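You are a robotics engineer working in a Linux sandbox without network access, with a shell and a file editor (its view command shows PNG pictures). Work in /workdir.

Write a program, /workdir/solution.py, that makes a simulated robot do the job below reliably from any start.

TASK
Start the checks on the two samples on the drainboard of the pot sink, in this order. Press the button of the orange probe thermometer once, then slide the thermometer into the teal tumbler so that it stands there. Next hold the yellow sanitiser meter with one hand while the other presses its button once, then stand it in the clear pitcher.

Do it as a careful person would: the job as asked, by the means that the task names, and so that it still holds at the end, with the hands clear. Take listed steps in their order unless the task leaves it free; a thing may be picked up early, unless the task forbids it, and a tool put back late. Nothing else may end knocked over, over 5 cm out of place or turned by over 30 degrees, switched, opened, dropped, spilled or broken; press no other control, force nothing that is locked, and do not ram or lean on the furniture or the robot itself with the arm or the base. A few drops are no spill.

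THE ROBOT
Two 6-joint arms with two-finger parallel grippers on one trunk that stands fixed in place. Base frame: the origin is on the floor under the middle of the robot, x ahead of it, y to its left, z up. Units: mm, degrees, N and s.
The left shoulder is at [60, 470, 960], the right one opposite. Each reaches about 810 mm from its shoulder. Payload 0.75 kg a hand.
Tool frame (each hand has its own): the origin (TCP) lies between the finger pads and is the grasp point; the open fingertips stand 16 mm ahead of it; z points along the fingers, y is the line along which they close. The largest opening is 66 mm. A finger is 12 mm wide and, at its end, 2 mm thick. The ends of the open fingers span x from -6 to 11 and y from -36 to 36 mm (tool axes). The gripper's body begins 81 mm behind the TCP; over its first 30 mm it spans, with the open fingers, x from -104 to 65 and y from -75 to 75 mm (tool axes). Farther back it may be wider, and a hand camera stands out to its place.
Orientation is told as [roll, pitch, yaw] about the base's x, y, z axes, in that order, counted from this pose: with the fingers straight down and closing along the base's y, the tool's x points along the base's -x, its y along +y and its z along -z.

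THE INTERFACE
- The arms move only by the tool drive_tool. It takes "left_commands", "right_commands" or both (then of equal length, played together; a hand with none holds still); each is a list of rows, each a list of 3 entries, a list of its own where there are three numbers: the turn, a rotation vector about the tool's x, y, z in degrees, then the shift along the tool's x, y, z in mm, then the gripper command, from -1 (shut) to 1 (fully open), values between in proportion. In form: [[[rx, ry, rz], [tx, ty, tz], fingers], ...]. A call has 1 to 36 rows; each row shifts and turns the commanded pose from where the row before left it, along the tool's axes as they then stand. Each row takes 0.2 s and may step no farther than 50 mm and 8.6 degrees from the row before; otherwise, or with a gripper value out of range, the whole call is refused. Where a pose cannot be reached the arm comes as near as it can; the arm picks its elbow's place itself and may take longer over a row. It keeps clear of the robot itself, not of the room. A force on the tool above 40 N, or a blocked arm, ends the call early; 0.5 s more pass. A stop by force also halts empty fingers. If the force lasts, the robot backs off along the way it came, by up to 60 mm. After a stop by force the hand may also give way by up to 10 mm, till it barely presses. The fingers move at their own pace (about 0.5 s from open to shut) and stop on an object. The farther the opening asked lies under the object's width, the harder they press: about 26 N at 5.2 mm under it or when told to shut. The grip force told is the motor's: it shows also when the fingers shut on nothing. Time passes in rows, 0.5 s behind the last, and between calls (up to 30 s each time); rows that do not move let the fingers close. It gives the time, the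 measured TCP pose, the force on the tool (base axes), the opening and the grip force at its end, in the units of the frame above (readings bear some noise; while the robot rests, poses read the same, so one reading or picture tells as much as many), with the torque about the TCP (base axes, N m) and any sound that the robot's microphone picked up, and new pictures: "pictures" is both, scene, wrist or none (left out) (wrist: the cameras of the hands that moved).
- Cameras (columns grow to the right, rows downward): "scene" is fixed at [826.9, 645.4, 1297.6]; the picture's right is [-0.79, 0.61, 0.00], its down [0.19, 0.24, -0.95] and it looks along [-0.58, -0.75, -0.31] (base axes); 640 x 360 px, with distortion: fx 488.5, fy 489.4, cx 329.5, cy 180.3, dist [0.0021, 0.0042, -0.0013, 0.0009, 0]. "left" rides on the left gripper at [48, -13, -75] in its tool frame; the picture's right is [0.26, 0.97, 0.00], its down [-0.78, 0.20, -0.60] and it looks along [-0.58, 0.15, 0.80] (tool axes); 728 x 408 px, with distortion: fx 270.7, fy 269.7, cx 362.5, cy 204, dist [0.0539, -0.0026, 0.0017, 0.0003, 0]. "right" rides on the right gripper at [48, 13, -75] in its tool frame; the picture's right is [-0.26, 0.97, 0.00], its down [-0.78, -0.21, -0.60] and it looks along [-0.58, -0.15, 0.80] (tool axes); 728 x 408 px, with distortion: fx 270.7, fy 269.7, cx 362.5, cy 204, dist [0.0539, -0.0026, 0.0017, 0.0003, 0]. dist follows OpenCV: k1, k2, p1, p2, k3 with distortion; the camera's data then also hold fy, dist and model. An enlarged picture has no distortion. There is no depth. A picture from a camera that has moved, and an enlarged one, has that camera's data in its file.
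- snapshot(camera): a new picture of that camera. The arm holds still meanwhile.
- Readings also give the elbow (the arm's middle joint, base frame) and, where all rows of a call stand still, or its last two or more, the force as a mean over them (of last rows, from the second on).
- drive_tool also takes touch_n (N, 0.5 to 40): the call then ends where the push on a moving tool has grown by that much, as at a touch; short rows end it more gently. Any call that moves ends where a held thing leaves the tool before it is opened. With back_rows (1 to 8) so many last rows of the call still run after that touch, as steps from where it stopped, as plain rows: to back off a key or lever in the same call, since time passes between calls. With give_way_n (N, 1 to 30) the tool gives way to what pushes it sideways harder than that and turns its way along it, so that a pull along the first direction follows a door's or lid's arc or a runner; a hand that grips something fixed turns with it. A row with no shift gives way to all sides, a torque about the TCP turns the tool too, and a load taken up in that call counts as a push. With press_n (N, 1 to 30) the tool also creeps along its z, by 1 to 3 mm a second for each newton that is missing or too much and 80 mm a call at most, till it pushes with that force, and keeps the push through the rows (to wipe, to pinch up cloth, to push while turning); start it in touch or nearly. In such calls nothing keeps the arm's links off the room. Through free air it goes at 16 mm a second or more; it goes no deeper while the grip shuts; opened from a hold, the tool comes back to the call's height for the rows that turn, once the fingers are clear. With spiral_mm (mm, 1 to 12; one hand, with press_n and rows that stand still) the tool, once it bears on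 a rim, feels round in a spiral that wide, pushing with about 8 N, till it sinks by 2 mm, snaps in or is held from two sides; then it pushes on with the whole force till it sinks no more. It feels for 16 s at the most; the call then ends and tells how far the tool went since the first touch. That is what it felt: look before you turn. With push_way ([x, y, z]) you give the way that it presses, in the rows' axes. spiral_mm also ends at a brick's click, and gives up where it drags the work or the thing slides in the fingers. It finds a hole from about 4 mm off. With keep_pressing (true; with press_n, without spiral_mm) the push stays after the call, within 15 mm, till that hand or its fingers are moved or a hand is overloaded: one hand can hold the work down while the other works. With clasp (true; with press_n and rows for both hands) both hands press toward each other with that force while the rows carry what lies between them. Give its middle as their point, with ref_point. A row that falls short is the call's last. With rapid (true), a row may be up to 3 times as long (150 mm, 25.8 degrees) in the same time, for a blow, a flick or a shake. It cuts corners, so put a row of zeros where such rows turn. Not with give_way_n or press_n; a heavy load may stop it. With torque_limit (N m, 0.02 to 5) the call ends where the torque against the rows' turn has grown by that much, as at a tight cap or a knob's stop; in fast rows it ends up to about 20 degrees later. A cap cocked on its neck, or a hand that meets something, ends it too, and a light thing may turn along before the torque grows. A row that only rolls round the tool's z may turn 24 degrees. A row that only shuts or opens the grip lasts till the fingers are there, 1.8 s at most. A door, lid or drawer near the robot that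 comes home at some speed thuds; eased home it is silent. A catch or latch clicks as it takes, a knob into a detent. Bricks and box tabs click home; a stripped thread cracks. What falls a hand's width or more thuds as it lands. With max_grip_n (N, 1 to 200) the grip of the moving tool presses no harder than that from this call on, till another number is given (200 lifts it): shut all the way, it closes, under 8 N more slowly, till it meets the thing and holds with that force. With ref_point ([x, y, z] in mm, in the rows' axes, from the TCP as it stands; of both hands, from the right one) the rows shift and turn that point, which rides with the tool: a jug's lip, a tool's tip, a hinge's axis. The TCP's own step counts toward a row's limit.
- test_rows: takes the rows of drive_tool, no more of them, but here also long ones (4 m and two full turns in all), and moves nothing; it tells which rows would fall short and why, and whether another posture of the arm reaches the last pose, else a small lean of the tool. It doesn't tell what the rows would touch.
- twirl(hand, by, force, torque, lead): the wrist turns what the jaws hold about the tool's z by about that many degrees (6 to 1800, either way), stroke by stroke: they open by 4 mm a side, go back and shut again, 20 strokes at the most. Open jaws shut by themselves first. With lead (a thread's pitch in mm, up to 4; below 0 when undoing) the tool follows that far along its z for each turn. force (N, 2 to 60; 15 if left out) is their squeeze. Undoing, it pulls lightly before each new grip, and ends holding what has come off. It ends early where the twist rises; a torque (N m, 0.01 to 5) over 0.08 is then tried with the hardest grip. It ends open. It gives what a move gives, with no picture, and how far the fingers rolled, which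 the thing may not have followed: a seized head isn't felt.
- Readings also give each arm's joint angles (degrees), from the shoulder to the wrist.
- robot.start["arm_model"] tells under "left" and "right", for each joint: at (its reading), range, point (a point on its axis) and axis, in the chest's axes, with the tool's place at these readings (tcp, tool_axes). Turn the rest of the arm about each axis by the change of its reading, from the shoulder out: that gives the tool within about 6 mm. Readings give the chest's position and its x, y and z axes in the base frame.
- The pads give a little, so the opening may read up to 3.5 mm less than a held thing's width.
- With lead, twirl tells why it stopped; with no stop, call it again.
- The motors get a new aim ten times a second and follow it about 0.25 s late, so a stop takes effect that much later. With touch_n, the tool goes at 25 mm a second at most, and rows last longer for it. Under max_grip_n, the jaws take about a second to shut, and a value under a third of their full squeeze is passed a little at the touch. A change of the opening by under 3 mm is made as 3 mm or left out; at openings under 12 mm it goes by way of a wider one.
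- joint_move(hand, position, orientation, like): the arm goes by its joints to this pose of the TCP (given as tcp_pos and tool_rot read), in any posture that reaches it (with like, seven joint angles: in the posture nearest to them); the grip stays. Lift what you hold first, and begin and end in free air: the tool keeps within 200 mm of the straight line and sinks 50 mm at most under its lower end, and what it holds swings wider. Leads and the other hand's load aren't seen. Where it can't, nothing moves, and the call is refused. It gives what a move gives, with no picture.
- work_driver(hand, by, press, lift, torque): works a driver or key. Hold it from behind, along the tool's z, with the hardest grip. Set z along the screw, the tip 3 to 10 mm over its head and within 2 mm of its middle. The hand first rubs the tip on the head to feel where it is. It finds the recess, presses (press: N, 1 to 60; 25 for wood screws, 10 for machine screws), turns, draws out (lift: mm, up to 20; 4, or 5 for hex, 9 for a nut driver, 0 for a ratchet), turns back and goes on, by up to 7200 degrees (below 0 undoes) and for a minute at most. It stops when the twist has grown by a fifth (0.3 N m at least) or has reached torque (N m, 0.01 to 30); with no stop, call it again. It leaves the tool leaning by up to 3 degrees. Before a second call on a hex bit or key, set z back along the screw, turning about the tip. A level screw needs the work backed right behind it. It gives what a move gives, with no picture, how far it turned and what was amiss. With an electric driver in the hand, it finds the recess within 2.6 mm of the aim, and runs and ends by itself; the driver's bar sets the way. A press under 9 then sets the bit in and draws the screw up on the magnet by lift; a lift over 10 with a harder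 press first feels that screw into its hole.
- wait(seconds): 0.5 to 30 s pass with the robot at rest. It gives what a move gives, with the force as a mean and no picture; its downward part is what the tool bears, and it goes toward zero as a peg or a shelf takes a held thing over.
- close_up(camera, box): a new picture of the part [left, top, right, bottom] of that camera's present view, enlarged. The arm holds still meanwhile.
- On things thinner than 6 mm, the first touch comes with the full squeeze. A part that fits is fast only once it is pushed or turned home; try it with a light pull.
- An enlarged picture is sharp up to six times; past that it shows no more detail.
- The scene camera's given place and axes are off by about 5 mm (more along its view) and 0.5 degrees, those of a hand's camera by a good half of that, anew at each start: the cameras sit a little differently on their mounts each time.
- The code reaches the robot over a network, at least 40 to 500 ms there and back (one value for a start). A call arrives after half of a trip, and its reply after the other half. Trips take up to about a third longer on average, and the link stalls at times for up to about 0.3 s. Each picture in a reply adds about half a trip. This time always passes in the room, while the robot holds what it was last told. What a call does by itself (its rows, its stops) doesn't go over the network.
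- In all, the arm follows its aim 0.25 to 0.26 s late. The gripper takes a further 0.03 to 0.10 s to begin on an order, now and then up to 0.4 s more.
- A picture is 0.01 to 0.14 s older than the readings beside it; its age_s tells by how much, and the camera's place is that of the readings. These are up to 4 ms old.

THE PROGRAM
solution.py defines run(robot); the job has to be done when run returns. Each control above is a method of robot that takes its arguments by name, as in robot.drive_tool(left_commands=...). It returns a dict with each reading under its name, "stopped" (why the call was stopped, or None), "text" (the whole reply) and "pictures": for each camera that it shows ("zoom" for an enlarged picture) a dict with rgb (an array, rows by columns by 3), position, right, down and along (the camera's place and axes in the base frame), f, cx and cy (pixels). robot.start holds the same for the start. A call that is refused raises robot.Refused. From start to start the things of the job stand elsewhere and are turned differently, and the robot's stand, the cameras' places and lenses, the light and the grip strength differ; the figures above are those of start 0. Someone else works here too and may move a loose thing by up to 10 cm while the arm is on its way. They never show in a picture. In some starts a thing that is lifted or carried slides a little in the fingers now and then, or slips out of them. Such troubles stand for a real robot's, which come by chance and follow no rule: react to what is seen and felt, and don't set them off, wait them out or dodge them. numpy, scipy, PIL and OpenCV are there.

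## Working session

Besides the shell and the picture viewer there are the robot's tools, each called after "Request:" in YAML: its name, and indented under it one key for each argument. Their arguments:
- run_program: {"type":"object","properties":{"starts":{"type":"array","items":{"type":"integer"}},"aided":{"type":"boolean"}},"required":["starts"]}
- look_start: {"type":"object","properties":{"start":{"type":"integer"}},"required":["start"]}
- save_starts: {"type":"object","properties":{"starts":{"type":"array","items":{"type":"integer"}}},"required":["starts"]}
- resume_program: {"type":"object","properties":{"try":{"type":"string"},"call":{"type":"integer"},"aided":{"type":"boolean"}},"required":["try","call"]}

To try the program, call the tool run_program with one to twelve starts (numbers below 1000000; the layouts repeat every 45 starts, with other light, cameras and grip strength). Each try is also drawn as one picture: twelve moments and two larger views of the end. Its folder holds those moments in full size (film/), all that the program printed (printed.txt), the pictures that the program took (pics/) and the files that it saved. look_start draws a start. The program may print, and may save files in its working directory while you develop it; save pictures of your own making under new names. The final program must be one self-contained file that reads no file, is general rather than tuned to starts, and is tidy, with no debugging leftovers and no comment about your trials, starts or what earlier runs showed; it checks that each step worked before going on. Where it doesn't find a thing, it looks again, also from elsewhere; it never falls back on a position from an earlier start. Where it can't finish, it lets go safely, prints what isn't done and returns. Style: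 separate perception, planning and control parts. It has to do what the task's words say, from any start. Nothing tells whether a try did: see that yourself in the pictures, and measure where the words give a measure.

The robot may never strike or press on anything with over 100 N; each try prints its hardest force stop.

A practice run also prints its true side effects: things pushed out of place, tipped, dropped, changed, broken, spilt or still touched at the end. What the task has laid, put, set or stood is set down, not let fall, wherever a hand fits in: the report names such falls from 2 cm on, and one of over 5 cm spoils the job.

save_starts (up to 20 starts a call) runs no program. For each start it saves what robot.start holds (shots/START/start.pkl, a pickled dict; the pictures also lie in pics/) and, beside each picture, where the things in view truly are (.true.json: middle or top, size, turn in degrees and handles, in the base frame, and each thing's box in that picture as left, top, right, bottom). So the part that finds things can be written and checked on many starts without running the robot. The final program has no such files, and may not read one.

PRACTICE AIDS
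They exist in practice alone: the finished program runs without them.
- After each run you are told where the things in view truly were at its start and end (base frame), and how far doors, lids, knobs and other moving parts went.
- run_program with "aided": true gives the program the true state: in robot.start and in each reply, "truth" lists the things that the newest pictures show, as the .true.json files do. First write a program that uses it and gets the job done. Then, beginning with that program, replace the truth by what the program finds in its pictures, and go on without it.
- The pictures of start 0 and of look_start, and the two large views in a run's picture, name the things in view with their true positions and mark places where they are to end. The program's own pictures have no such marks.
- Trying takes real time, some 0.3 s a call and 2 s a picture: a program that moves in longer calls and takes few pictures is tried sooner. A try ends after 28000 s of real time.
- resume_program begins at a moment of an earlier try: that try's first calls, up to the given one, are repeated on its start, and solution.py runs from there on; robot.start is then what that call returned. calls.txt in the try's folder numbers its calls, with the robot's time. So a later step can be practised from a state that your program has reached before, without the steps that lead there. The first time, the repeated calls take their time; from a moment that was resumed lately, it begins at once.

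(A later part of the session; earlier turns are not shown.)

Request:
run_program:
  starts: [101,95,102,103,104,105,106,107,108,109,110,111]
  aided: true

```text
start 101: the program ran to its end; ended at 271 s after 151 calls; force stops 0; side effects: none; picture: runs/033_start101/film.png
truly, at the start (base frame, mm): probe thermometer on key middle [510.0, 103.0, 922.0], slid to -0.0 (shut 0.0, open 4.0); probe thermometer middle [559.0, 24.0, 904.0], turned 32.0 degrees; teal cup top [366.0, 226.0, 897.0], turned 86.0 degrees; sanitiser meter middle [412.0, 3.0, 904.0], turned 12.0 degrees; sanitiser meter on key middle [391.0, 97.0, 922.0], slid to -0.0 (shut 0.0, open 4.0); tumbler middle [366.0, 226.0, 956.0], turned 86.0 degrees; pitcher middle [412.0, -225.0, 977.0], turned 0.0 degrees
truly, at the end (base frame, mm): probe thermometer on key middle [390.0, 223.0, 1102.0], slid to -0.0 (shut 0.0, open 4.0); probe thermometer middle [379.0, 224.0, 1009.0], turned -96.0 degrees; teal cup top [366.0, 226.0, 897.0], turned 86.0 degrees; sanitiser meter middle [380.0, -214.0, 1004.0], turned -1.0 degrees; sanitiser meter on key middle [381.0, -182.0, 1097.0], slid to -0.0 (shut 0.0, open 4.0); pitcher middle [412.0, -225.0, 977.0], turned 0.0 degrees; tumbler middle [366.0, 226.0, 956.0], turned 86.0 degrees
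truly, parts that move: probe thermometer on key slides from 0 (shut) to 4 (open) mm: -0 at the start, -0 to 2.9 on the way, -0 at the end; sanitiser meter on key slides from 0 (shut) to 4 (open) mm: -0 at the start, -0 to 3.8 on the way, -0 at the end
Trouble: the right arm stopped: stopped in row 7 (right hand): the held thing left the tool; the commanded pose is now the measured one

start 95: the program ran to its end; ended at 322 s after 159 calls; force stops 0; side effects: none; picture: runs/033_start95/film.png
truly, at the start (base frame, mm): probe thermometer on key middle [666.0, 177.0, 922.0], slid to -0.0 (shut 0.0, open 4.0); probe thermometer middle [585.0, 132.0, 904.0], turned -61.0 degrees; teal cup top [514.0, 294.0, 897.0], turned -5.0 degrees; sanitiser meter middle [401.0, 195.0, 904.0], turned 164.0 degrees; sanitiser meter on key middle [374.0, 102.0, 922.0], slid to -0.0 (shut 0.0, open 4.0); tumbler middle [514.0, 294.0, 956.0], turned -5.0 degrees; pitcher middle [587.0, -172.0, 977.0], turned -20.0 degrees
truly, at the end (base frame, mm): probe thermometer on key middle [528.0, 314.0, 1102.0], slid to -0.0 (shut 0.0, open 4.0); probe thermometer middle [521.0, 305.0, 1009.0], turned -43.0 degrees; teal cup top [514.0, 294.0, 897.0], turned -5.0 degrees; sanitiser meter middle [549.0, -171.0, 1004.0], turned -31.0 degrees; sanitiser meter on key middle [516.0, -225.0, 1079.0], slid to -0.0 (shut 0.0, open 4.0); pitcher sink top [557.0, -161.0, 897.0], turned -20.0 degrees; tumbler middle [514.0, 294.0, 956.0], turned -5.0 degrees; pitcher middle [587.0, -172.0, 977.0], turned -20.0 degrees
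truly, parts that move: probe thermometer on key slides from 0 (shut) to 4 (open) mm: -0 at the start, -0 to 4 on the way, -0 at the end; sanitiser meter on key slides from 0 (shut) to 4 (open) mm: -0 at the start, -0 to 3.6 on the way, -0 at the end
Trouble: the left hand does not see the meter

start 102: the program ran to its end; ended at 410 s after 164 calls; force stops 0; side effects: none; picture: runs/033_start102/film.png
truly, at the start (base frame, mm): probe thermometer on key middle [567.0, 58.0, 922.0], slid to -0.0 (shut 0.0, open 4.0); probe thermometer middle [510.0, 131.0, 904.0], turned -142.0 degrees; teal cup top [338.0, 231.0, 897.0], turned -29.0 degrees; sanitiser meter middle [363.0, 21.0, 904.0], turned -3.0 degrees; sanitiser meter on key middle [368.0, 118.0, 922.0], slid to -0.0 (shut 0.0, open 4.0); tumbler middle [338.0, 231.0, 956.0], turned -29.0 degrees; pitcher middle [365.0, -180.0, 977.0], turned 0.0 degrees
truly, at the end (base frame, mm): probe thermometer on key middle [337.0, 208.0, 1103.0], slid to -0.0 (shut 0.0, open 4.0); probe thermometer middle [338.0, 218.0, 1009.0], turned -177.0 degrees; teal cup top [338.0, 231.0, 897.0], turned -29.0 degrees; sanitiser meter middle [331.0, -168.0, 1004.0], turned 13.0 degrees; sanitiser meter on key middle [322.0, -137.0, 1097.0], slid to -0.0 (shut 0.0, open 4.0); tumbler middle [338.0, 231.0, 956.0], turned -29.0 degrees; pitcher middle [365.0, -180.0, 977.0], turned 0.0 degrees
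truly, parts that move: probe thermometer on key slides from 0 (shut) to 4 (open) mm: -0 at the start, -0 to 3.6 on the way, -0 at the end; sanitiser meter on key slides from 0 (shut) to 4 (open) mm: -0 at the start, -0 to 2.5 on the way, -0 at the end

start 103: the program ran to its end; ended at 330 s after 155 calls; force stops 0; side effects: none; picture: runs/033_start103/film.png
truly, at the start (base frame, mm): probe thermometer on key middle [577.0, -82.0, 922.0], slid to -0.0 (shut 0.0, open 4.0); probe thermometer middle [529.0, -3.0, 904.0], turned -149.0 degrees; teal cup top [429.0, 228.0, 897.0], turned 20.0 degrees; sanitiser meter middle [402.0, 8.0, 904.0], turned 178.0 degrees; sanitiser meter on key middle [399.0, -88.0, 922.0], slid to -0.0 (shut 0.0, open 4.0); pitcher sink top [431.0, -207.0, 897.0], turned 180.0 degrees; pitcher middle [399.0, -207.0, 977.0], turned 180.0 degrees; tumbler middle [429.0, 228.0, 956.0], turned 20.0 degrees
truly, at the end (base frame, mm): probe thermometer on key middle [428.0, 205.0, 1103.0], slid to -0.0 (shut 0.0, open 4.0); probe thermometer middle [428.0, 215.0, 1009.0], turned 172.0 degrees; teal cup top [429.0, 228.0, 897.0], turned 20.0 degrees; sanitiser meter middle [433.0, -195.0, 1004.0], turned -12.0 degrees; sanitiser meter on key middle [442.0, -164.0, 1097.0], slid to -0.0 (shut 0.0, open 4.0); pitcher middle [399.0, -207.0, 977.0], turned 180.0 degrees; tumbler middle [429.0, 228.0, 956.0], turned 20.0 degrees
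truly, parts that move: probe thermometer on key slides from 0 (shut) to 4 (open) mm: -0 at the start, -0 to 3.9 on the way, -0 at the end; sanitiser meter on key slides from 0 (shut) to 4 (open) mm: -0 at the start, -0 to 3 on the way, -0 at the end

start 104: the program ran to its end; ended at 338 s after 170 calls; force stops 0; side effects: none; picture: runs/033_start104/film.png
truly, at the start (base frame, mm): probe thermometer on key middle [568.0, -53.0, 922.0], slid to -0.0 (shut 0.0, open 4.0); probe thermometer middle [596.0, -141.0, 904.0], turned 18.0 degrees; teal cup top [472.0, 140.0, 897.0], turned -117.0 degrees; sanitiser meter middle [337.0, -17.0, 904.0], turned -16.0 degrees; sanitiser meter on key middle [364.0, 76.0, 922.0], slid to -0.0 (shut 0.0, open 4.0); tumbler middle [472.0, 140.0, 956.0], turned -117.0 degrees; pitcher middle [364.0, -290.0, 977.0], turned 148.0 degrees
truly, at the end (base frame, mm): probe thermometer on key middle [457.0, 197.0, 1091.0], slid to -0.0 (shut 0.0, open 4.0); probe thermometer middle [470.0, 152.0, 1009.0], turned -165.0 degrees; teal cup top [472.0, 140.0, 897.0], turned -117.0 degrees; sanitiser meter middle [396.0, -296.0, 1004.0], turned -19.0 degrees; sanitiser meter on key middle [404.0, -264.0, 1097.0], slid to -0.0 (shut 0.0, open 4.0); pitcher sink top [391.0, -307.0, 897.0], turned 148.0 degrees; pitcher middle [364.0, -290.0, 977.0], turned 148.0 degrees; tumbler middle [472.0, 140.0, 956.0], turned -117.0 degrees
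truly, parts that move: probe thermometer on key slides from 0 (shut) to 4 (open) mm: -0 at the start, -0 to 4 on the way, -0 at the end; sanitiser meter on key slides from 0 (shut) to 4 (open) mm: -0 at the start, -0 to 3.1 on the way, -0 at the end

start 105: the program ran to its end; ended at 453 s after 213 calls; force stops 0; side effects: none; picture: runs/033_start105/film.png
truly, at the start (base frame, mm): probe thermometer on key middle [575.0, 200.0, 922.0], slid to -0.0 (shut 0.0, open 4.0); probe thermometer middle [566.0, 108.0, 904.0], turned -5.0 degrees; teal cup top [308.0, 120.0, 897.0], turned 88.0 degrees; sanitiser meter middle [380.0, 74.0, 904.0], turned 180.0 degrees; sanitiser meter on key middle [380.0, -23.0, 922.0], slid to -0.0 (shut 0.0, open 4.0); pitcher middle [412.0, -148.0, 977.0], turned 0.0 degrees; tumbler middle [308.0, 120.0, 956.0], turned 88.0 degrees
truly, at the end (base frame, mm): probe thermometer on key middle [313.0, 179.0, 1091.0], slid to -0.0 (shut 0.0, open 4.0); probe thermometer middle [310.0, 133.0, 1009.0], turned 176.0 degrees; teal cup top [308.0, 120.0, 897.0], turned 88.0 degrees; sanitiser meter middle [384.0, -136.0, 1004.0], turned -15.0 degrees; sanitiser meter on key middle [391.0, -105.0, 1097.0], slid to -0.0 (shut 0.0, open 4.0); pitcher middle [412.0, -148.0, 977.0], turned 0.0 degrees; tumbler middle [308.0, 120.0, 956.0], turned 88.0 degrees
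truly, parts that move: probe thermometer on key slides from 0 (shut) to 4 (open) mm: -0 at the start, -0 to 4 on the way, -0 at the end; sanitiser meter on key slides from 0 (shut) to 4 (open) mm: -0 at the start, -0 to 1.6 on the way, -0 at the end
Trouble: the thermometer's button did not click
Trouble: the left arm stopped: stopped in row 11 (left hand): the held thing left the tool; the commanded pose is now the measured one
Trouble: the left arm can't follow its line

start 106: the program ran to its end; ended at 279 s after 144 calls; force stops 0; side effects: none; picture: runs/033_start106/film.png
truly, at the start (base frame, mm): probe thermometer on key middle [461.0, 166.0, 922.0], slid to -0.0 (shut 0.0, open 4.0); probe thermometer middle [482.0, 76.0, 904.0], turned 13.0 degrees; teal cup top [457.0, 277.0, 897.0], turned -164.0 degrees; sanitiser meter middle [361.0, 118.0, 904.0], turned 179.0 degrees; sanitiser meter on key middle [360.0, 22.0, 922.0], slid to -0.0 (shut 0.0, open 4.0); pitcher sink top [438.0, -194.0, 897.0], turned 169.0 degrees; pitcher middle [407.0, -188.0, 977.0], turned 169.0 degrees; tumbler middle [457.0, 277.0, 956.0], turned -164.0 degrees
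truly, at the end (base frame, mm): probe thermometer on key middle [480.0, 277.0, 1103.0], slid to -0.0 (shut 0.0, open 4.0); probe thermometer middle [470.0, 276.0, 1009.0], turned -91.0 degrees; teal cup top [457.0, 277.0, 897.0], turned -164.0 degrees; sanitiser meter middle [442.0, -184.0, 1004.0], turned -14.0 degrees; sanitiser meter on key middle [450.0, -152.0, 1097.0], slid to -0.0 (shut 0.0, open 4.0); tumbler middle [457.0, 277.0, 956.0], turned -164.0 degrees; pitcher middle [407.0, -188.0, 977.0], turned 169.0 degrees
truly, parts that move: probe thermometer on key slides from 0 (shut) to 4 (open) mm: -0 at the start, -0 to 2.7 on the way, -0 at the end; sanitiser meter on key slides from 0 (shut) to 4 (open) mm: -0 at the start, -0 to 4 on the way, -0 at the end

start 107: the program ran to its end; ended at 385 s after 193 calls; force stops 0; side effects: none; picture: runs/033_start107/film.png
truly, at the start (base frame, mm): probe thermometer on key middle [462.0, 302.0, 922.0], slid to -0.0 (shut 0.0, open 4.0); probe thermometer middle [460.0, 209.0, 904.0], turned -2.0 degrees; teal cup top [370.0, 276.0, 897.0], turned -90.0 degrees; sanitiser meter middle [380.0, 117.0, 904.0], turned 180.0 degrees; sanitiser meter on key middle [380.0, 21.0, 922.0], slid to -0.0 (shut 0.0, open 4.0); tumbler middle [370.0, 276.0, 956.0], turned -90.0 degrees; pitcher middle [356.0, -153.0, 977.0], turned 67.0 degrees
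truly, at the end (base frame, mm): probe thermometer on key middle [377.0, 253.0, 1103.0], slid to -0.0 (shut 0.0, open 4.0); probe thermometer middle [373.0, 263.0, 1009.0], turned -173.0 degrees; teal cup top [370.0, 276.0, 897.0], turned -90.0 degrees; sanitiser meter middle [356.0, -183.0, 1004.0], turned -92.0 degrees; sanitiser meter on key middle [388.0, -185.0, 1097.0], slid to -0.0 (shut 0.0, open 4.0); tumbler middle [370.0, 276.0, 956.0], turned -90.0 degrees; pitcher middle [357.0, -153.0, 977.0], turned 67.0 degrees
truly, parts that move: probe thermometer on key slides from 0 (shut) to 4 (open) mm: -0 at the start, -0 to 2.7 on the way, -0 at the end; sanitiser meter on key slides from 0 (shut) to 4 (open) mm: -0 at the start, -0 to 2.5 on the way, -0 at the end
Trouble: the meter is not where it was

start 108: the program ran to its end; ended at 395 s after 191 calls; force stops 0; side effects: none; picture: runs/033_start108/film.png
truly, at the start (base frame, mm): probe thermometer on key middle [697.0, 239.0, 922.0], slid to -0.0 (shut 0.0, open 4.0); probe thermometer middle [633.0, 172.0, 904.0], turned -44.0 degrees; teal cup top [356.0, 272.0, 897.0], turned -171.0 degrees; sanitiser meter middle [460.0, 192.0, 904.0], turned 180.0 degrees; sanitiser meter on key middle [460.0, 95.0, 922.0], slid to -0.0 (shut 0.0, open 4.0)
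truly, at the end (base frame, mm): probe thermometer middle [366.0, 280.0, 1009.0], turned -46.0 degrees; teal cup top [356.0, 272.0, 897.0], turned -171.0 degrees; sanitiser meter middle [379.0, -24.0, 1004.0], turned 112.0 degrees; sanitiser meter on key middle [349.0, -36.0, 1097.0], slid to -0.0 (shut 0.0, open 4.0); tumbler middle [356.0, 272.0, 956.0], turned -171.0 degrees; pitcher middle [394.0, -52.0, 977.0], turned -85.0 degrees
truly, parts that move: probe thermometer on key slides from 0 (shut) to 4 (open) mm: -0 at the start, -0 to 4 on the way, -0 at the end; sanitiser meter on key slides from 0 (shut) to 4 (open) mm: -0 at the start, -0 to 4 on the way, -0 at the end
Trouble: the left hand does not see the thermometer

start 109: the program ran to its end; ended at 344 s after 146 calls; force stops 0; side effects: none; picture: runs/033_start109/film.png
truly, at the start (base frame, mm): probe thermometer on key middle [574.0, 133.0, 922.0], slid to -0.0 (shut 0.0, open 4.0); probe thermometer middle [538.0, 48.0, 904.0], turned -23.0 degrees; teal cup top [484.0, 248.0, 897.0], turned 130.0 degrees; sanitiser meter middle [430.0, 52.0, 904.0], turned 180.0 degrees; sanitiser meter on key middle [430.0, -45.0, 922.0], slid to -0.0 (shut 0.0, open 4.0); pitcher sink top [445.0, -166.0, 897.0], turned 2.0 degrees; pitcher middle [477.0, -165.0, 977.0], turned 2.0 degrees; tumbler middle [484.0, 248.0, 956.0], turned 130.0 degrees
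truly, at the end (base frame, mm): probe thermometer on key middle [505.0, 255.0, 1103.0], slid to -0.0 (shut 0.0, open 4.0); probe thermometer middle [496.0, 252.0, 1009.0], turned -73.0 degrees; teal cup top [484.0, 248.0, 897.0], turned 130.0 degrees; sanitiser meter middle [456.0, -167.0, 1004.0], turned -91.0 degrees; sanitiser meter on key middle [489.0, -168.0, 1097.0], slid to -0.0 (shut 0.0, open 4.0); tumbler middle [484.0, 248.0, 956.0], turned 130.0 degrees; pitcher middle [477.0, -165.0, 977.0], turned 2.0 degrees
truly, parts that move: probe thermometer on key slides from 0 (shut) to 4 (open) mm: -0 at the start, -0 to 4 on the way, -0 at the end; sanitiser meter on key slides from 0 (shut) to 4 (open) mm: -0 at the start, -0 to 2.7 on the way, -0 at the end

start 110: the program ran to its end; ended at 310 s after 148 calls; force stops 0; side effects: none; picture: runs/033_start110/film.png
truly, at the start (base frame, mm): probe thermometer on key middle [615.0, 239.0, 922.0], slid to -0.0 (shut 0.0, open 4.0); probe thermometer middle [595.0, 149.0, 904.0], turned -12.0 degrees; teal cup top [443.0, 279.0, 897.0], turned 80.0 degrees; sanitiser meter middle [399.0, 91.0, 904.0], turned 180.0 degrees; sanitiser meter on key middle [399.0, -5.0, 922.0], slid to -0.0 (shut 0.0, open 4.0); tumbler middle [443.0, 279.0, 956.0], turned 80.0 degrees; pitcher middle [415.0, -178.0, 977.0], turned 18.0 degrees
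truly, at the end (base frame, mm): probe thermometer on key middle [450.0, 256.0, 1103.0], slid to -0.0 (shut 0.0, open 4.0); probe thermometer middle [447.0, 266.0, 1009.0], turned -155.0 degrees; teal cup top [443.0, 279.0, 897.0], turned 80.0 degrees; sanitiser meter middle [397.0, -188.0, 1004.0], turned -90.0 degrees; sanitiser meter on key middle [430.0, -186.0, 1097.0], slid to -0.0 (shut 0.0, open 4.0); pitcher middle [415.0, -178.0, 977.0], turned 18.0 degrees; tumbler middle [443.0, 279.0, 956.0], turned 80.0 degrees
truly, parts that move: probe thermometer on key slides from 0 (shut) to 4 (open) mm: -0 at the start, -0 to 3 on the way, -0 at the end; sanitiser meter on key slides from 0 (shut) to 4 (open) mm: -0 at the start, -0 to 4 on the way, -0 at the end
Trouble: the left hand does not see the meter

start 111: the program ran to its end; ended at 388 s after 187 calls; force stops 0; side effects: none; picture: runs/033_start111/film.png
truly, at the start (base frame, mm): probe thermometer on key middle [574.0, -161.0, 922.0], slid to -0.0 (shut 0.0, open 4.0); probe thermometer middle [599.0, -72.0, 904.0], turned 164.0 degrees; teal cup top [423.0, 146.0, 897.0], turned -89.0 degrees; sanitiser meter middle [460.0, -68.0, 904.0], turned 156.0 degrees; sanitiser meter on key middle [421.0, -157.0, 922.0], slid to -0.0 (shut 0.0, open 4.0); pitcher middle [412.0, -329.0, 977.0], turned 0.0 degrees; tumbler middle [423.0, 146.0, 956.0], turned -89.0 degrees
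truly, at the end (base frame, mm): probe thermometer on key middle [421.0, 123.0, 1103.0], slid to -0.0 (shut 0.0, open 4.0); probe thermometer middle [423.0, 133.0, 1009.0], turned 179.0 degrees; teal cup top [423.0, 146.0, 897.0], turned -89.0 degrees; sanitiser meter middle [383.0, -317.0, 1004.0], turned -17.0 degrees; sanitiser meter on key middle [392.0, -286.0, 1097.0], slid to -0.0 (shut 0.0, open 4.0); pitcher middle [412.0, -329.0, 977.0], turned 0.0 degrees; tumbler middle [423.0, 146.0, 956.0], turned -89.0 degrees
truly, parts that move: probe thermometer on key slides from 0 (shut) to 4 (open) mm: -0 at the start, -0 to 3.2 on the way, -0 at the end; sanitiser meter on key slides from 0 (shut) to 4 (open) mm: -0 at the start, -0 to 2.7 on the way, -0 at the end
Trouble: the meter is not where it was
```

```bash
cd /workdir/dev; grep -n "click\|TROUBLE\|\] press\|hold_out" ../runs/033_start105/dev.txt | cut -c1-150; awk '/hold_out meter/{p=1} p' ../runs/033_start105/dev.txt | grep -v "\] park\|\] travel\|\] locate\|tumbler\|pitcher\| thermometer" | cut -c1-180 | head -50
```

```text
43:[14 17] press thermometer
67:[30 54] TROUBLE the thermometer's button did not click
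79:[33 61] press thermometer
101:[48 85]   drive l 2 [635.7 151.2 945.9] q [ 26  38  66  19  35 -24] F 12 w 2.5 click  
138:[63 120]   drive l 36 [605.4 141.5 988.2] q [ 23  40  52  32  60 -86] F 21 w 0.0 click stopped in row 11 (left hand): the held thing left the tool
139:[63 120] TROUBLE the left arm stopped: stopped in row 11 (left hand): the held thing left the tool; the commanded pose is now the measured one
186:[86 171] TROUBLE the left arm can't follow its line
197:[88 173] hold_out thermometer
258:[122 258] press meter
320:[152 325] hold_out meter
340:[165 347]   drive r 2 [405.2  25.7 991.1] q [56 30 65 -5 54 -8] F 22 w 2.3 click  
[152 325] hold_out meter
[153 328]   drive l 5 [438.8  67.3 958.1] q [33 38 63 43 79 86] F 18 w 37.2   
[154 328]   see left meter True  (q0.83 d[0 0 0 0 0 0] ok) err [-5.5 -1.1 -0.3] [-5.1 -1.1  0.5] held tip[-7.9 -0.2 -4.3] b-40 s1 w0 A
[154 328]   choose right 1.0 tip[31.2  0.9 25.3] b29 s-10 w2 A
[155 330]   drive r 2 [ 291.2 -345.9 1212.5] q [ 16 -27  90  17  95 -36] F 14 w 2.3   
[156 337]   drive r 29 [ 388.5    9.4 1084. ] q [58 25 56 -6 68 -8] F 24 w 2.3   
[157 337]   see right meter True  (q0.86 d[-1  0 -1 -1  1  1] ok) err [-5.1 -0.8 -0.8] [-5.1 -0.4  0.7] held tip[-7.9 -0.1 -4.3] b-40 s1 w-0 A
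[157 337]   settled 2.6 [-2.2  1.  -1.3  1.   0.5  0.2]
[158 340]   drive r 7 [ 391.9   10.6 1037.1] q [57 25 66 -6 58 -8] F 24 w 2.3   
[159 341]   drive r 2 [ 393.5   10.8 1031.8] q [57 25 66 -5 58 -8] F 7 w 2.3   
[159 341]   settled 1.2 [ 0.4 -0.8  0.7 -0.2 -0.   0.2]
[160 341]   see right meter True  (q0.92 d[ 0 -1 -1 -2 -4 -1] ok) err [-4.6 -0.5  0.4] [-4.7 -0.3 -0. ] held tip[-7.9 -0.1 -4.3] b-40 s0 w0 A
[161 343]   drive r 5 [ 405.1   24.9 1001.5] q [56 30 63 -5 56 -8] F 22 w 2.3   
[161 343]   settled 2.0 [1.3 0.6 1.3 0.  0.2 0.1]
[162 344]   drive r 2 [405.   25.  997.2] q [56 30 64 -5 56 -8] F 7 w 2.3   
[163 345]   drive r 2 [405.2  25.5 993.3] q [56 30 64 -5 55 -8] F 6 w 2.3   
[164 346]   drive r 2 [405.2  25.5 989.5] q [56 30 65 -5 54 -8] F 10 w 2.3   
[165 347]   drive r 2 [405.2  25.7 991.1] q [56 30 65 -5 54 -8] F 22 w 2.3 click  
[166 349]   drive r 3 [ 405.3   25.  1007.8] q [56 30 63 -4 57 -8] F 9 w 2.3   
[167 352]   drive r 12 [ 390.     8.1 1086.1] q [57 26 54 -4 69 -9] F 8 w 2.3   
[167 352] next_step
[168 353]   drive l 2 [440.5  67.7 957.3] q [33 38 63 43 79 86] F 9 w 37.2   
[169 360]   drive r 29 [ 294.9 -346.5 1211.1] q [ 16 -26  90  16  95 -35] F 15 w 2.3   
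[170 361]   drive r 2 [ 293.4 -347.7 1210.8] q [ 15 -26  90  16  95 -36] F 7 w 65.9   
[171 361]   see scene meter False  err [-4.9 -0.5  0.5] [-4.8 -0.3  0.4] held tip[-7.9 -0.1 -4.3] b-40 s0 w0 A
[172 361] regrasp meter
[172 361] lay_down meter
[173 366]   drive l 5 [409.   62.5 956. ] q [35 32 73 44 73 84] F 24 w 37.2   
[174 366]   see left meter True  (q0.83 d[0 0 0 1 0 0] ok) err [-5.3 -0.1 -0.5] [-4.7 -0.2 -0.4] held tip[-7.9 -0.2 -4.3] b-40 s1 w0 A
[175 366]   see scene meter False  err [-4.3 -0.1 -0.5] [-4.7 -0.2 -0.4] held tip[-7.9 -0.2 -4.3] b-40 s1 w0 A
[176 369]   drive l 5 [408.8  61.1 923.1] q [35 35 75 45 70 81] F 6 w 37.2   
[176 369]   settled 1.3 [ 0.5  0.   1.2 -0.1  0.2  0.3]
[177 371]   drive l 2 [409.6  62.6 914.8] q [35 36 75 45 70 81] F 6 w 37.2   
[177 371]   settled 1.2 [-1.2 -0.1  0.2 -0.3  0.1 -0.3]
[178 372]   drive l 2 [409.2  62.9 913.6] q [35 36 76 45 70 81] F 8 w 54.3   
[179 375]   drive l 11 [424.   88.9 994.1] q [32 30 69 43 80 87] F 9 w 54.3   
[180 375]   see left meter True  (q0.88 d[ 1  0 -1  0 -1  0] ok) err [-5.5 -1.   0. ] [-5.2 -0.9 -0.1]
[180 375]   choose right 1.4 tip[10.   0.  -4.4] b20 s0 w0 A
[180 375]   choose left 0.2 tip[-110.    0.   -4.] b-10 s0 w0 B
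[180 375]   choose left 2.4 tip[-1.4 -1.   9.3] b-43 s-26 w-28 A
[180 375] pick_up meter
[180 375]   choose right 1.4 tip[10.   0.  -4.4] b20 s0 w0 A
[181 384]   drive l 36 [ 300.9  338.4 1205.7] q [ 15 -24  89  20  96 -30] F 14 w 54.3   
[182 385]   drive l 4 [ 289.4  348.7 1210.5] q [ 14 -26  90  18  96 -36] F 14 w 54.3   
[183 387]   drive l 2 [ 289.3  350.2 1209.8] q [ 14 -27  90  18  96 -36] F 13 w 65.9   
[184 388]   drive r 2 [ 292.4 -348.5 1211.5] q [ 15 -27  90  16  95 -36] F 11 w 54.0   
[185 395]   drive r 33 [381.6  25.4 999.8] q [56 34 54  2 71 -5] F 27 w 54.0   
[186 395]   see right meter True  (q0.91 d[-1  0  0 -1  0  0] ok) err [-5.2 -0.6  0. ] [-5.  -0.5 -0.1]
[186 395]   settled 2.6 [ 0.3 -2.3  0.8  0.4  0.5  0.3]
[187 398]   drive r 7 [382.2  29.6 950.9] q [57 36 61  2 62 -5] F 9 w 54.0   
```

```bash
cd /workdir; ls; ls runs | tail -15; wc -l dev/src/*.py; cat dev/build.sh
```

```text
__pycache__
dev
pics
runs
shots
solution.py
start0
032_start97
032_start98
032_start99
033_start101
033_start102
033_start103
033_start104
033_start105
033_start106
033_start107
033_start108
033_start109
033_start110
033_start111
033_start95
   309 dev/src/a_model.py
   476 dev/src/b_see.py
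   288 dev/src/c_world.py
   533 dev/src/d_plan.py
   130 dev/src/e_ctl.py
   377 dev/src/f_job.py
  2113 total
#!/bin/bash
# build.sh [final]
cd /workdir
cat dev/src/[a-f]_*.py > solution.py
[ "$1" = final ] || cat dev/debug.py >> solution.py
[ -n "$2" ] && cat $2 >> solution.py
python3 -m py_compile solution.py && wc -l solution.py
```

```bash
cd /workdir; cat dev/src/e_ctl.py
```

```text
# ======================================================================================
# Control
# ======================================================================================

def lead(hand, q, play):
    """How far the joints' aims have to lie from the angles q. A soft joint sags under the arm's
    weight and trails its aim by a dead band; play is the way that it last went, -1 or 1."""
    elbow, tool = arm_frames(hand, q)
    outward = turn(Z, -SIDE[hand] * q[..., 0])[..., :3, X]
    weight = (outward * (place(elbow) + place(tool, (0, 0, -110)) - 2 * shoulder(hand))).sum(-1) / 700
    at_shoulder = np.multiply.outer(weight, (0, 1, 0, 0, 0, 0))
    return play * ((0.16, 0.6, 0.44, 0.18, 0.18, 0.18) + 0.62 * at_shoulder) - 1.2 * at_shoulder


class Arms:
    """Moves the arms along joint paths, and learns the drift between their aims and readings."""

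    LEAST_REVERSAL = np.array([0.05, 0.2, 0.1, 0.1, 0.1, 0.1])
    MOST_DRIFT = 1.5
    ROWS_PER_CALL = 36

    def __init__(self, robot, world):
        self.robot, self.world = robot, world
        self.plays = {hand: np.zeros(6) for hand in SIDE}
        self.drifts = {hand: np.zeros(6) for hand in SIDE}
        self.aims = {hand: self._aims_for(hand, world.angles(hand)) for hand in SIDE}
        self.fingers = dict.fromkeys(SIDE, 1.0)
        self.clicks = 0

    def _aims_for(self, hand, q):
        readings = q - self.world.angles(hand) + self.world.readings[hand]
        return readings + lead(hand, readings, self.plays[hand]) + self.drifts[hand]

    def _drive(self, hand, aims):
        """Send one row for each set of joint angles."""
        for first in range(0, len(aims), self.ROWS_PER_CALL):
            batch = aims[first:first + self.ROWS_PER_CALL]
            poses = tool_pose(hand, np.r_[[self.aims[hand]], batch])
            steps = [offset(a, b).tolist() for a, b in zip(poses, poses[1:])]
            rows = [[step[3:], step[:3], self.fingers[hand]] for step in steps]
            try:
                reply = self.robot.drive_tool(**{f"{hand}_commands": rows})
            except self.robot.Refused as refusal:
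                raise Trouble(f"the {hand} arm refused a move: {refusal}", hand) from refusal
            self.world.note(reply)
            self.aims[hand] = batch[-1]
            self.clicks += "click" in str(reply.get("heard"))
            stop = reply["stopped"]
            if stop:
                self.aims[hand] = self.world.readings[hand]
                self.plays[hand], self.drifts[hand] = np.array([0.0, 1, 0, 0, 0, 0]), np.zeros(6)
                raise Trouble(f"the {hand} arm stopped: {stop}", None if "left the tool" in stop else hand)

    def follow(self, hand, path, pace=1.0, eased=False):
        """Pass through these joint angles; at a pace of 1 a row is 25 mm or 5 degrees long. A
        move through free air is eased in and out."""
        q, aims = self.world.angles(hand), []
        for goal in path:
            way, play = np.sign(goal - q), self.plays[hand]
            moves = (way == play) | (abs(goal - q) > self.LEAST_REVERSAL)
            goal, self.plays[hand] = np.where(moves, goal, q), np.where(moves, way, play)
            poses = tool_pose(hand, np.linspace(q, goal, 11))
            speeds = (length(np.diff(place(poses), axis=0)).max() * 10 / 25, abs(goal - q).max() / 6,
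                      max(length(offset(a, b)[3:]) for a, b in zip(poses, poses[1:])) * 10 / 5)
            share = np.linspace(0, 1, int(max(speeds) / pace * (1.4 if eased else 1)) + 2)
            share -= eased * 0.6 * np.sin(2 * np.pi * share) / (2 * np.pi)
            takes_up_play = (self.plays[hand] != play)[1:3].any() or not aims
            aims.extend(self._aims_for(hand, q + np.outer(share, goal - q))[0 if takes_up_play else 1:])
            q = goal
        catch_up = np.linspace(self.aims[hand], aims[0], int(abs(aims[0] - self.aims[hand]).sum() / 4) + 2)
        self._drive(hand, np.r_[catch_up[1:-1], aims])
        behind = self.aims[hand] - self._aims_for(hand, self.world.angles(hand))
        if eased and abs(behind + self.drifts[hand]).max() > self.MOST_DRIFT + 1:
            # In free air so great a lag means that the robot's own command lies elsewhere.
            self.drifts[hand] = np.zeros(6)
            self.aims[hand] = self._aims_for(hand, self.world.angles(hand))
        else:
            self.drifts[hand] = np.clip(self.drifts[hand] + 0.6 * behind, -self.MOST_DRIFT, self.MOST_DRIFT)
        if abs(behind).max() > 8:
            raise Trouble(f"the {hand} arm falls short", hand)

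    def glide(self, hand, *tools, pace=0.5):
        """Move the tool along straight lines through these poses."""
        path, start = [], self.world.tool(hand)
        for tool in tools:
            step = offset(start, tool)
            for share in np.linspace(0, 1, int(max(length(step[:3]) / 20, length(step[3:]) / 6)) + 2)[1:]:
                path.append(self.world.solve(hand, nudge(start, step * share)))
            start = tool
        jumps = abs(np.diff(np.r_[[self.world.angles(hand)], path], axis=0))
        if not (jumps < 35).all():
            raise Trouble(f"the {hand} arm can't follow its line", hand)
        self.follow(hand, path, pace)

    def miss(self, hand, tool, point=FINGERTIP):
        """How far a point of the tool's frame is from where the pose would have it."""
        return length(place(tool, point) - place(self.world.tool(hand), point))

    def settle(self, hand, tool, within=2.0, point=FINGERTIP, slack=4.0):
        """Go to a pose nearby and correct what the joints leave undone."""
        for _ in range(4):
            if self.miss(hand, tool, point) < within and length(offset(self.world.tool(hand), tool)[3:]) < 2:
                return
            self.glide(hand, tool)
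        if self.miss(hand, tool, point) > within + slack:
            raise Trouble(f"the {hand} hand does not get to its place", hand)

    def pause(self, hand):
        self._drive(hand, np.array([self.aims[hand]] * 2))

    def open_to(self, hand, opening):
        """Set the fingers; with an opening of zero they shut with their full force."""
        fingers = 2 * min(opening / MAX_OPENING, 1) - 1
        if fingers != self.fingers[hand]:
            self.fingers[hand] = fingers
            self.pause(hand)

    def squeezes(self, hand):
        return self.fingers[hand] == -1 and self.world.openings[hand] > 1.5

    def push(self, hand, contact, direction):
        """Push a button in small steps until it clicks, and come off it."""
        clicks = self.clicks
        for depth in np.arange(-5, 10, 2.0):
            self.glide(hand, pose(origin=depth * direction) @ contact)
            if self.clicks > clicks:
                break
        self.glide(hand, pose(origin=-(OVER_KEY + 5) * direction) @ contact)
```

```bash
cd /workdir; cat dev/src/f_job.py
```

```text
# ======================================================================================
# The job
# ======================================================================================

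class Job:
    """Works through the steps. After each of them, and after any trouble, it looks again and
    plans from what it finds."""

    ROUNDS, REPEATS = 30, 6
    BODY_WIDTHS, PROBE_WIDTHS = (18.0, 45.0), (1.5, 16.0)
    DETOUR_COSTS = (2.5, 4.0, 6.0, 9.0)

    def __init__(self, robot):
        self.world = World(robot.start)
        self.eyes, self.arms = Eyes(robot, self.world), Arms(robot, self.world)
        self.planner = Planner(self.world, robot.start["pictures"])
        self.surveyed, self.finished = False, False
        self.pressed, self.exits, self.troubles = set(), {}, Counter()

    # --- Moving about ---

    def travel(self, hand, tool):
        goal = self.world.solve(hand, tool)
        if not np.isfinite(goal).all():
            raise Trouble(f"out of the {hand} arm's reach")
        path = plan_travel(self.world, hand, goal)
        self.arms.follow(hand, path, pace=0.7 if self.world.load(hand) else 1.0, eased=True)

    def back_out(self, hand):
        """Leave the way that the hand came in by."""
        way_out = self.exits.pop(hand, [])
        if len(way_out):
            self.arms.glide(hand, *way_out)

    def park(self, hand):
        self.back_out(hand)
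        home = lookouts(hand)[0]
        if self.arms.miss(hand, home) > 60:
            self.travel(hand, home)
        self.arms.open_to(hand, MAX_OPENING)

    def clear_hands(self):
        """Take every hand off what it touches, and the empty ones out of the way."""
        world, arms = self.world, self.arms
        for hand in SIDE:
            thing = world.load(hand)
            if thing or hand in self.exits:
                arms.pause(hand)
            if thing and not between(world.openings[hand], self.BODY_WIDTHS):
                world.drop(thing)
                self.exits[hand] = self.planner.withdrawal(hand)
            if not world.load(hand) and arms.squeezes(hand):
                arms.open_to(hand, world.openings[hand] + 16)
                self.exits.setdefault(hand, self.planner.withdrawal(hand))
        for hand in sorted(SIDE, key=lambda name: bool(world.load(name))):
            (self.back_out if world.load(hand) else self.park)(hand)

    # --- Looking ---

    def survey(self):
        """Find the things and the board, and with them the errors of both arms."""
        world = self.world
        for hand in SIDE:
            if world.tool(hand)[Z, 3] < 1140:
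                self.arms.follow(hand, [world.angles(hand) + RISE])
        self.eyes.look("scene")
        self.clear_hands()
        self.locate()
        for thing in THINGS:
            self.eyes.magnify(thing)
        self.eyes.overlook()
        self.tour(world.handle_in_doubt)
        self.surveyed = True

    def look_out(self, hand, tool):
        self.travel(hand, tool)
        self.eyes.look(hand)
        self.eyes.look("scene", self.world.missing())
        self.park(hand)

    def tour(self, in_doubt):
        """Look from one lookout after another for as long as something is in doubt."""
        for index, hand in product(range(len(lookouts("left"))), SIDE):
            if in_doubt() and not self.world.load(hand):
                self.attempt(partial(self.look_out, hand, lookouts(hand)[index]))

    def locate(self):
        """Check where the things are. Look for missing ones from other places, and closely at
        those that don't rest flat on the board."""
        world = self.world
        self.eyes.look("scene", check_only=True)
        self.tour(world.missing)
        if world.missing():
            raise Trouble(f"the {world.missing()[0].name} is nowhere to be seen")
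        for thing in THINGS:
            if thing not in world.flat and not world.holders[thing]:
                self.eyes.magnify(thing)

    def watch(self, hand, thing):
        """Look at a thing with the hand that is about to touch it."""
        expected = self.world.pose(thing)
        if thing not in self.eyes.look(hand, [thing]):
            self.world.doubted.add(thing)
            raise Trouble(f"the {hand} hand does not see the {thing.name}", hand)
        step = offset(expected, self.world.pose(thing))
        if length(step[:3]) > 20 or length(step[3:]) > 15:
            raise Trouble(f"the {thing.name} is not where it was")

    def check_hold(self, thing):
        """Make sure that a hand still holds the instrument, and see how."""
        hand = self.world.holders[thing]
        if not between(self.world.openings[hand], self.BODY_WIDTHS):
            raise Trouble(f"the {hand} hand does not hold the {thing.name}")
        self.world.put_in_hand(thing, self.world.pose(thing), hand)
        if thing not in self.eyes.look(hand, [thing]):
            raise Trouble(f"the {thing.name} is not seen in the {hand} hand")

    def stands_in(self, thing, vessel):
        world = self.world
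        if {thing, vessel} & set(world.missing()) or not world.stands(thing):
            return False
        T = inverse(world.pose(vessel)) @ world.pose(thing)
        tip, halfway = carry(T, [(thing.tip_x, 0, 0), (thing.tip_x + vessel.height / 2, 0, 0)])
        return length(halfway[:2]) < vessel.radius + 5 and tip[Z] < 30

    # --- Handling ---

    def come_to(self, thing, contacts):
        """Bring a hand to just short of its contact, steering by its own camera."""
        world, arms = self.world, self.arms
        _, hand, way = self.planner.choose(thing, contacts)
        if hand is None:
            raise Trouble(f"no hand gets at the {thing.name}")
        if not world.load(OTHER[hand]):
            self.park(OTHER[hand])
        arms.open_to(hand, contacts.openings[OFF])
        self.travel(hand, world.pose(thing) @ way[OFF])
        self.watch(hand, thing)
        arms.settle(hand, world.pose(thing) @ way[OFF], within=8)
        self.exits[hand] = [world.pose(thing) @ way[OFF]]
        arms.settle(hand, world.pose(thing) @ way[NEAR], within=4)
        self.watch(hand, thing)
        arms.open_to(hand, contacts.openings[AT])
        self.exits[hand] = world.pose(thing) @ way[[NEAR, OFF]]
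        return hand, way

    def grip(self, thing, contacts, widths):
        world, arms = self.world, self.arms
        hand, way = self.come_to(thing, contacts)
        arms.settle(hand, world.pose(thing) @ way[NEAR], within=3)
        arms.settle(hand, world.pose(thing) @ way[AT], within=2.5)
        arms.open_to(hand, 0)
        if not between(world.openings[hand], widths):
            raise Trouble(f"the {hand} hand's grip on the {thing.name} is bad", hand)
        return hand, way

    def pick_up(self, thing, picks):
        world = self.world
        hand, way = self.grip(thing, picks, self.BODY_WIDTHS)
        self.exits[hand] = [world.pose(thing) @ way[RAISED]]
        world.put_in_hand(thing, world.pose(thing), hand)
        self.back_out(hand)
        self.check_hold(thing)

    def release(self, hand, thing, T, opening):
        """Let go of an instrument that rests on the board at T, and see where it lies."""
        self.exits[hand] = ways_to(self.world.tool(hand))[[NEAR, OFF]]
        self.world.put_on_board(thing, T, self.world.LAID_SPREAD)
        self.arms.open_to(hand, opening)
        self.back_out(hand)
        self.eyes.look(hand, [thing])

    def drag(self, thing, holds, picks):
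        """Draw an instrument, by its face or its probe, to where it is easier to pick up."""
        world, arms = self.world, self.arms
        if holds.ways is self.planner.SLIDES.ways:
            hand, way = self.come_to(thing, holds)
            arms.settle(hand, world.pose(thing) @ way[RAISED], within=3)
            arms.glide(hand, world.pose(thing) @ way[AT])
        else:
            hand, way = self.grip(thing, holds, self.PROBE_WIDTHS)
        dragging = self.planner.dragging(thing, hand, way[AT], holds.openings[AT], picks)
        path = feasible(dragging, f"drag the {thing.name}", hand)
        del self.exits[hand]
        arms.glide(hand, *(path @ way[AT]))
        self.release(hand, thing, path[-1], holds.openings[AT])

    def lay_down(self, thing, laying):
        world, hand = self.world, self.world.holders[thing]
        T = feasible(laying, f"lay the {thing.name} down")
        self.travel(hand, shift(z=LIFT) @ T @ world.grasp(thing))
        self.check_hold(thing)
        self.eyes.look("scene", check_only=True)
        tool = shift(z=1.5) @ T @ world.grasp(thing)
        load = load_balls(thing, world.grasp(thing))
        if not np.isfinite(Space(world, hand).costs(tool[None, None], GRASP_OPENING, load)):
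            raise Trouble(f"the place for the {thing.name} is no longer free")
        self.exits[hand] = [shift(z=LIFT) @ tool]
        for above in (8, 0):
            self.arms.settle(hand, shift(z=above) @ tool, within=5, slack=12)
        self.release(hand, thing, T, GRASP_OPENING)

    def hold_out(self, thing, meeting):
        """Bring a held instrument to where the other hand gets at it."""
        holder = self.world.holders[thing]
        self.park(OTHER[holder])
        self.travel(holder, feasible(meeting, f"hold the {thing.name} out"))
        self.check_hold(thing)

    def let_loose(self, hand):
        """Open a hand round a thing that no longer needs it, and draw it straight back."""
        self.exits[hand] = [self.world.tool(hand) @ shift(z=-WITHDRAW)]
        self.arms.open_to(hand, GRASP_OPENING)
        self.back_out(hand)

    def regrasp(self, thing, prospects, other_way):
        """Give a held instrument to the other hand, or lay it down to be picked up anew."""
        world, planner, giver = self.world, self.planner, self.world.holders[thing]
        takeovers = planner.picks(thing, prospects, other_way, behind=True)
        meeting = planner.meeting_to_give(thing, takeovers)
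        laying = planner.laying(thing, planner.picks(thing, prospects))
        if laying[0] < meeting[0]:
            self.lay_down(thing, laying)
            return
        self.hold_out(thing, meeting)
        takeovers = planner.beside(takeovers, giver, world.grasp(thing))
        taker, _ = self.grip(thing, takeovers, world.openings[giver] + np.array([-5, 5]))
        del self.exits[taker]
        world.put_in_hand(thing, world.pose(thing), taker)
        self.let_loose(giver)
        self.park(giver)
        self.check_hold(thing)

    def take(self, thing, outlook):
        """Get an instrument into a hand so that the next step, whose cost outlook tells, is easy.
        It may go by other places and the other hand, but each such detour counts for more."""
        world, planner = self.world, self.planner
        prospects = planner.prospects(thing, outlook)
        for detour in self.DETOUR_COSTS:
            other_way = detour + planner.least(prospects)
            if not world.holders[thing]:
                picks = planner.picks(thing, prospects, other_way)
                holds = planner.drag_holds(thing, picks, other_way)
                if holds:
                    self.drag(thing, holds, picks)
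                    continue
                self.pick_up(thing, picks)
            if outlook(world.holders[thing], world.grasp(thing)) <= other_way + 0.5:
                return
            self.regrasp(thing, prospects, other_way)
        raise Trouble(f"no grasp on the {thing.name} suits")

    # --- The steps ---

    def press(self, thing):
        """Press the button. The meter is held for it, and so is a thermometer whose button no
        hand gets at."""
        world, planner, arms = self.world, self.planner, self.arms
        contacts = planner.PRESSES
        if thing is METER or world.holders[thing] or planner.choose(thing, contacts)[1] is None:
            self.take(thing, planner.holding_cost)
            holder = world.holders[thing]
            self.hold_out(thing, planner.meeting_to_press(thing))
            contacts = planner.beside(contacts, holder, world.grasp(thing))
        hand, way = self.come_to(thing, contacts)
        T, clicks = world.pose(thing), arms.clicks
        try:
            arms.settle(hand, T @ way[RAISED])
            arms.push(hand, T @ way[AT], -T[:3, Z])
            self.back_out(hand)
        finally:
            if arms.clicks > clicks:
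                self.pressed.add(thing)
        if thing not in self.pressed:
            raise Trouble(f"the {thing.name}'s button did not click")

    def stand(self, thing, vessel):
        """Stand an instrument in its vessel."""
        world, arms = self.world, self.arms
        self.take(thing, lambda hand, grasp: self.planner.insertion(thing, vessel, hand, grasp)[0])
        hand = world.holders[thing]
        self.park(OTHER[hand])
        insertion = self.planner.insertion(thing, vessel, hand, world.grasp(thing))
        poses = feasible(insertion, f"the {vessel.name}")

        def tool(index):
            return world.pose(vessel) @ poses[index] @ world.grasp(thing)

        def tip():
            return place(inverse(world.grasp(thing)), (thing.tip_x, 0, 0))

        def aim_miss(index):
            """Look at the instrument and the vessel; how far is the tip from its place?"""
            self.check_hold(thing)
            seen = self.eyes.look("scene", [vessel, thing]) | self.eyes.look(hand, [vessel])
            if vessel not in seen:
                seen = self.eyes.look(OTHER[hand], [vessel, thing])
            if vessel not in seen and index == 0:
                world.doubted.add(vessel)
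                raise Trouble(f"the {vessel.name} is not seen", hand)
            return arms.miss(hand, tool(index), tip())

        self.travel(hand, shift(z=10) @ tool(0))
        for _ in range(4):
            miss = aim_miss(0)
            if miss > 45:
                raise Trouble(f"the {thing.name} is not over the {vessel.name}")
            arms.settle(hand, tool(0), within=4, point=tip())
            if miss < 16:
                break
        self.exits[hand] = [tool(0)]
        arms.glide(hand, tool(1), tool(2))
        self.exits[hand] = [tool(1), tool(0)]
        if aim_miss(2) > vessel.radius:
            raise Trouble(f"the {thing.name} is not in the {vessel.name}")
        self.exits[hand] = [tool(2), tool(1), tool(0)]
        arms.glide(hand, tool(3), tool(4))
        arms.settle(hand, tool(4), within=4, point=tip())
        world.put(thing, world.pose(thing))
        world.doubted.add(thing)
        self.let_loose(hand)
        self.eyes.look(hand, [thing])

    def steps_left(self):
        """What is still to do, in its order: in words, with the instrument, and as a call."""
        steps = []
        for thing, vessel in ((THERMOMETER, TUMBLER), (METER, PITCHER)):
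            if thing not in self.pressed:
                steps.append((f"press the {thing.name}'s button", thing, partial(self.press, thing)))
            if not self.stands_in(thing, vessel):
                steps.append((f"stand the {thing.name} in the {vessel.name}", thing,
                              partial(self.stand, thing, vessel)))
        return steps

    def let_go(self, but=None):
        """Lay down whatever the hands hold."""
        for thing in {self.world.load(hand) for hand in SIDE} - {None, but}:
            picks = self.planner.picks(thing, self.planner.prospects(thing, lambda hand, grasp: 0.0))
            self.lay_down(thing, self.planner.laying(thing, picks))
            self.clear_hands()

    def attempt(self, action):
        """Say whether an action gets through without trouble, and learn from it if not."""
        try:
            action()
        except Trouble as trouble:
            print(f"Trouble: {trouble}")
            self.troubles[str(trouble)] += 1
            if trouble.blamed:
                self.planner.shun(trouble.blamed)
            return False
        return True

    def next_step(self):
        if not self.surveyed:
            self.survey()
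        self.clear_hands()
        self.locate()
        self.finished = not self.steps_left()
        for _, thing, step in self.steps_left()[:1]:
            self.let_go(but=thing)
            step()

    def work(self):
        for _ in range(self.ROUNDS):
            self.attempt(self.next_step)
            if self.finished:
                return
            if max(self.troubles.values(), default=0) > self.REPEATS:
                break
        for action in (self.clear_hands, self.let_go) * 3:
            self.attempt(action)
        print("Not done:", "; ".join(words for words, _, _ in self.steps_left()))


def run(robot):
    Job(robot).work()
```

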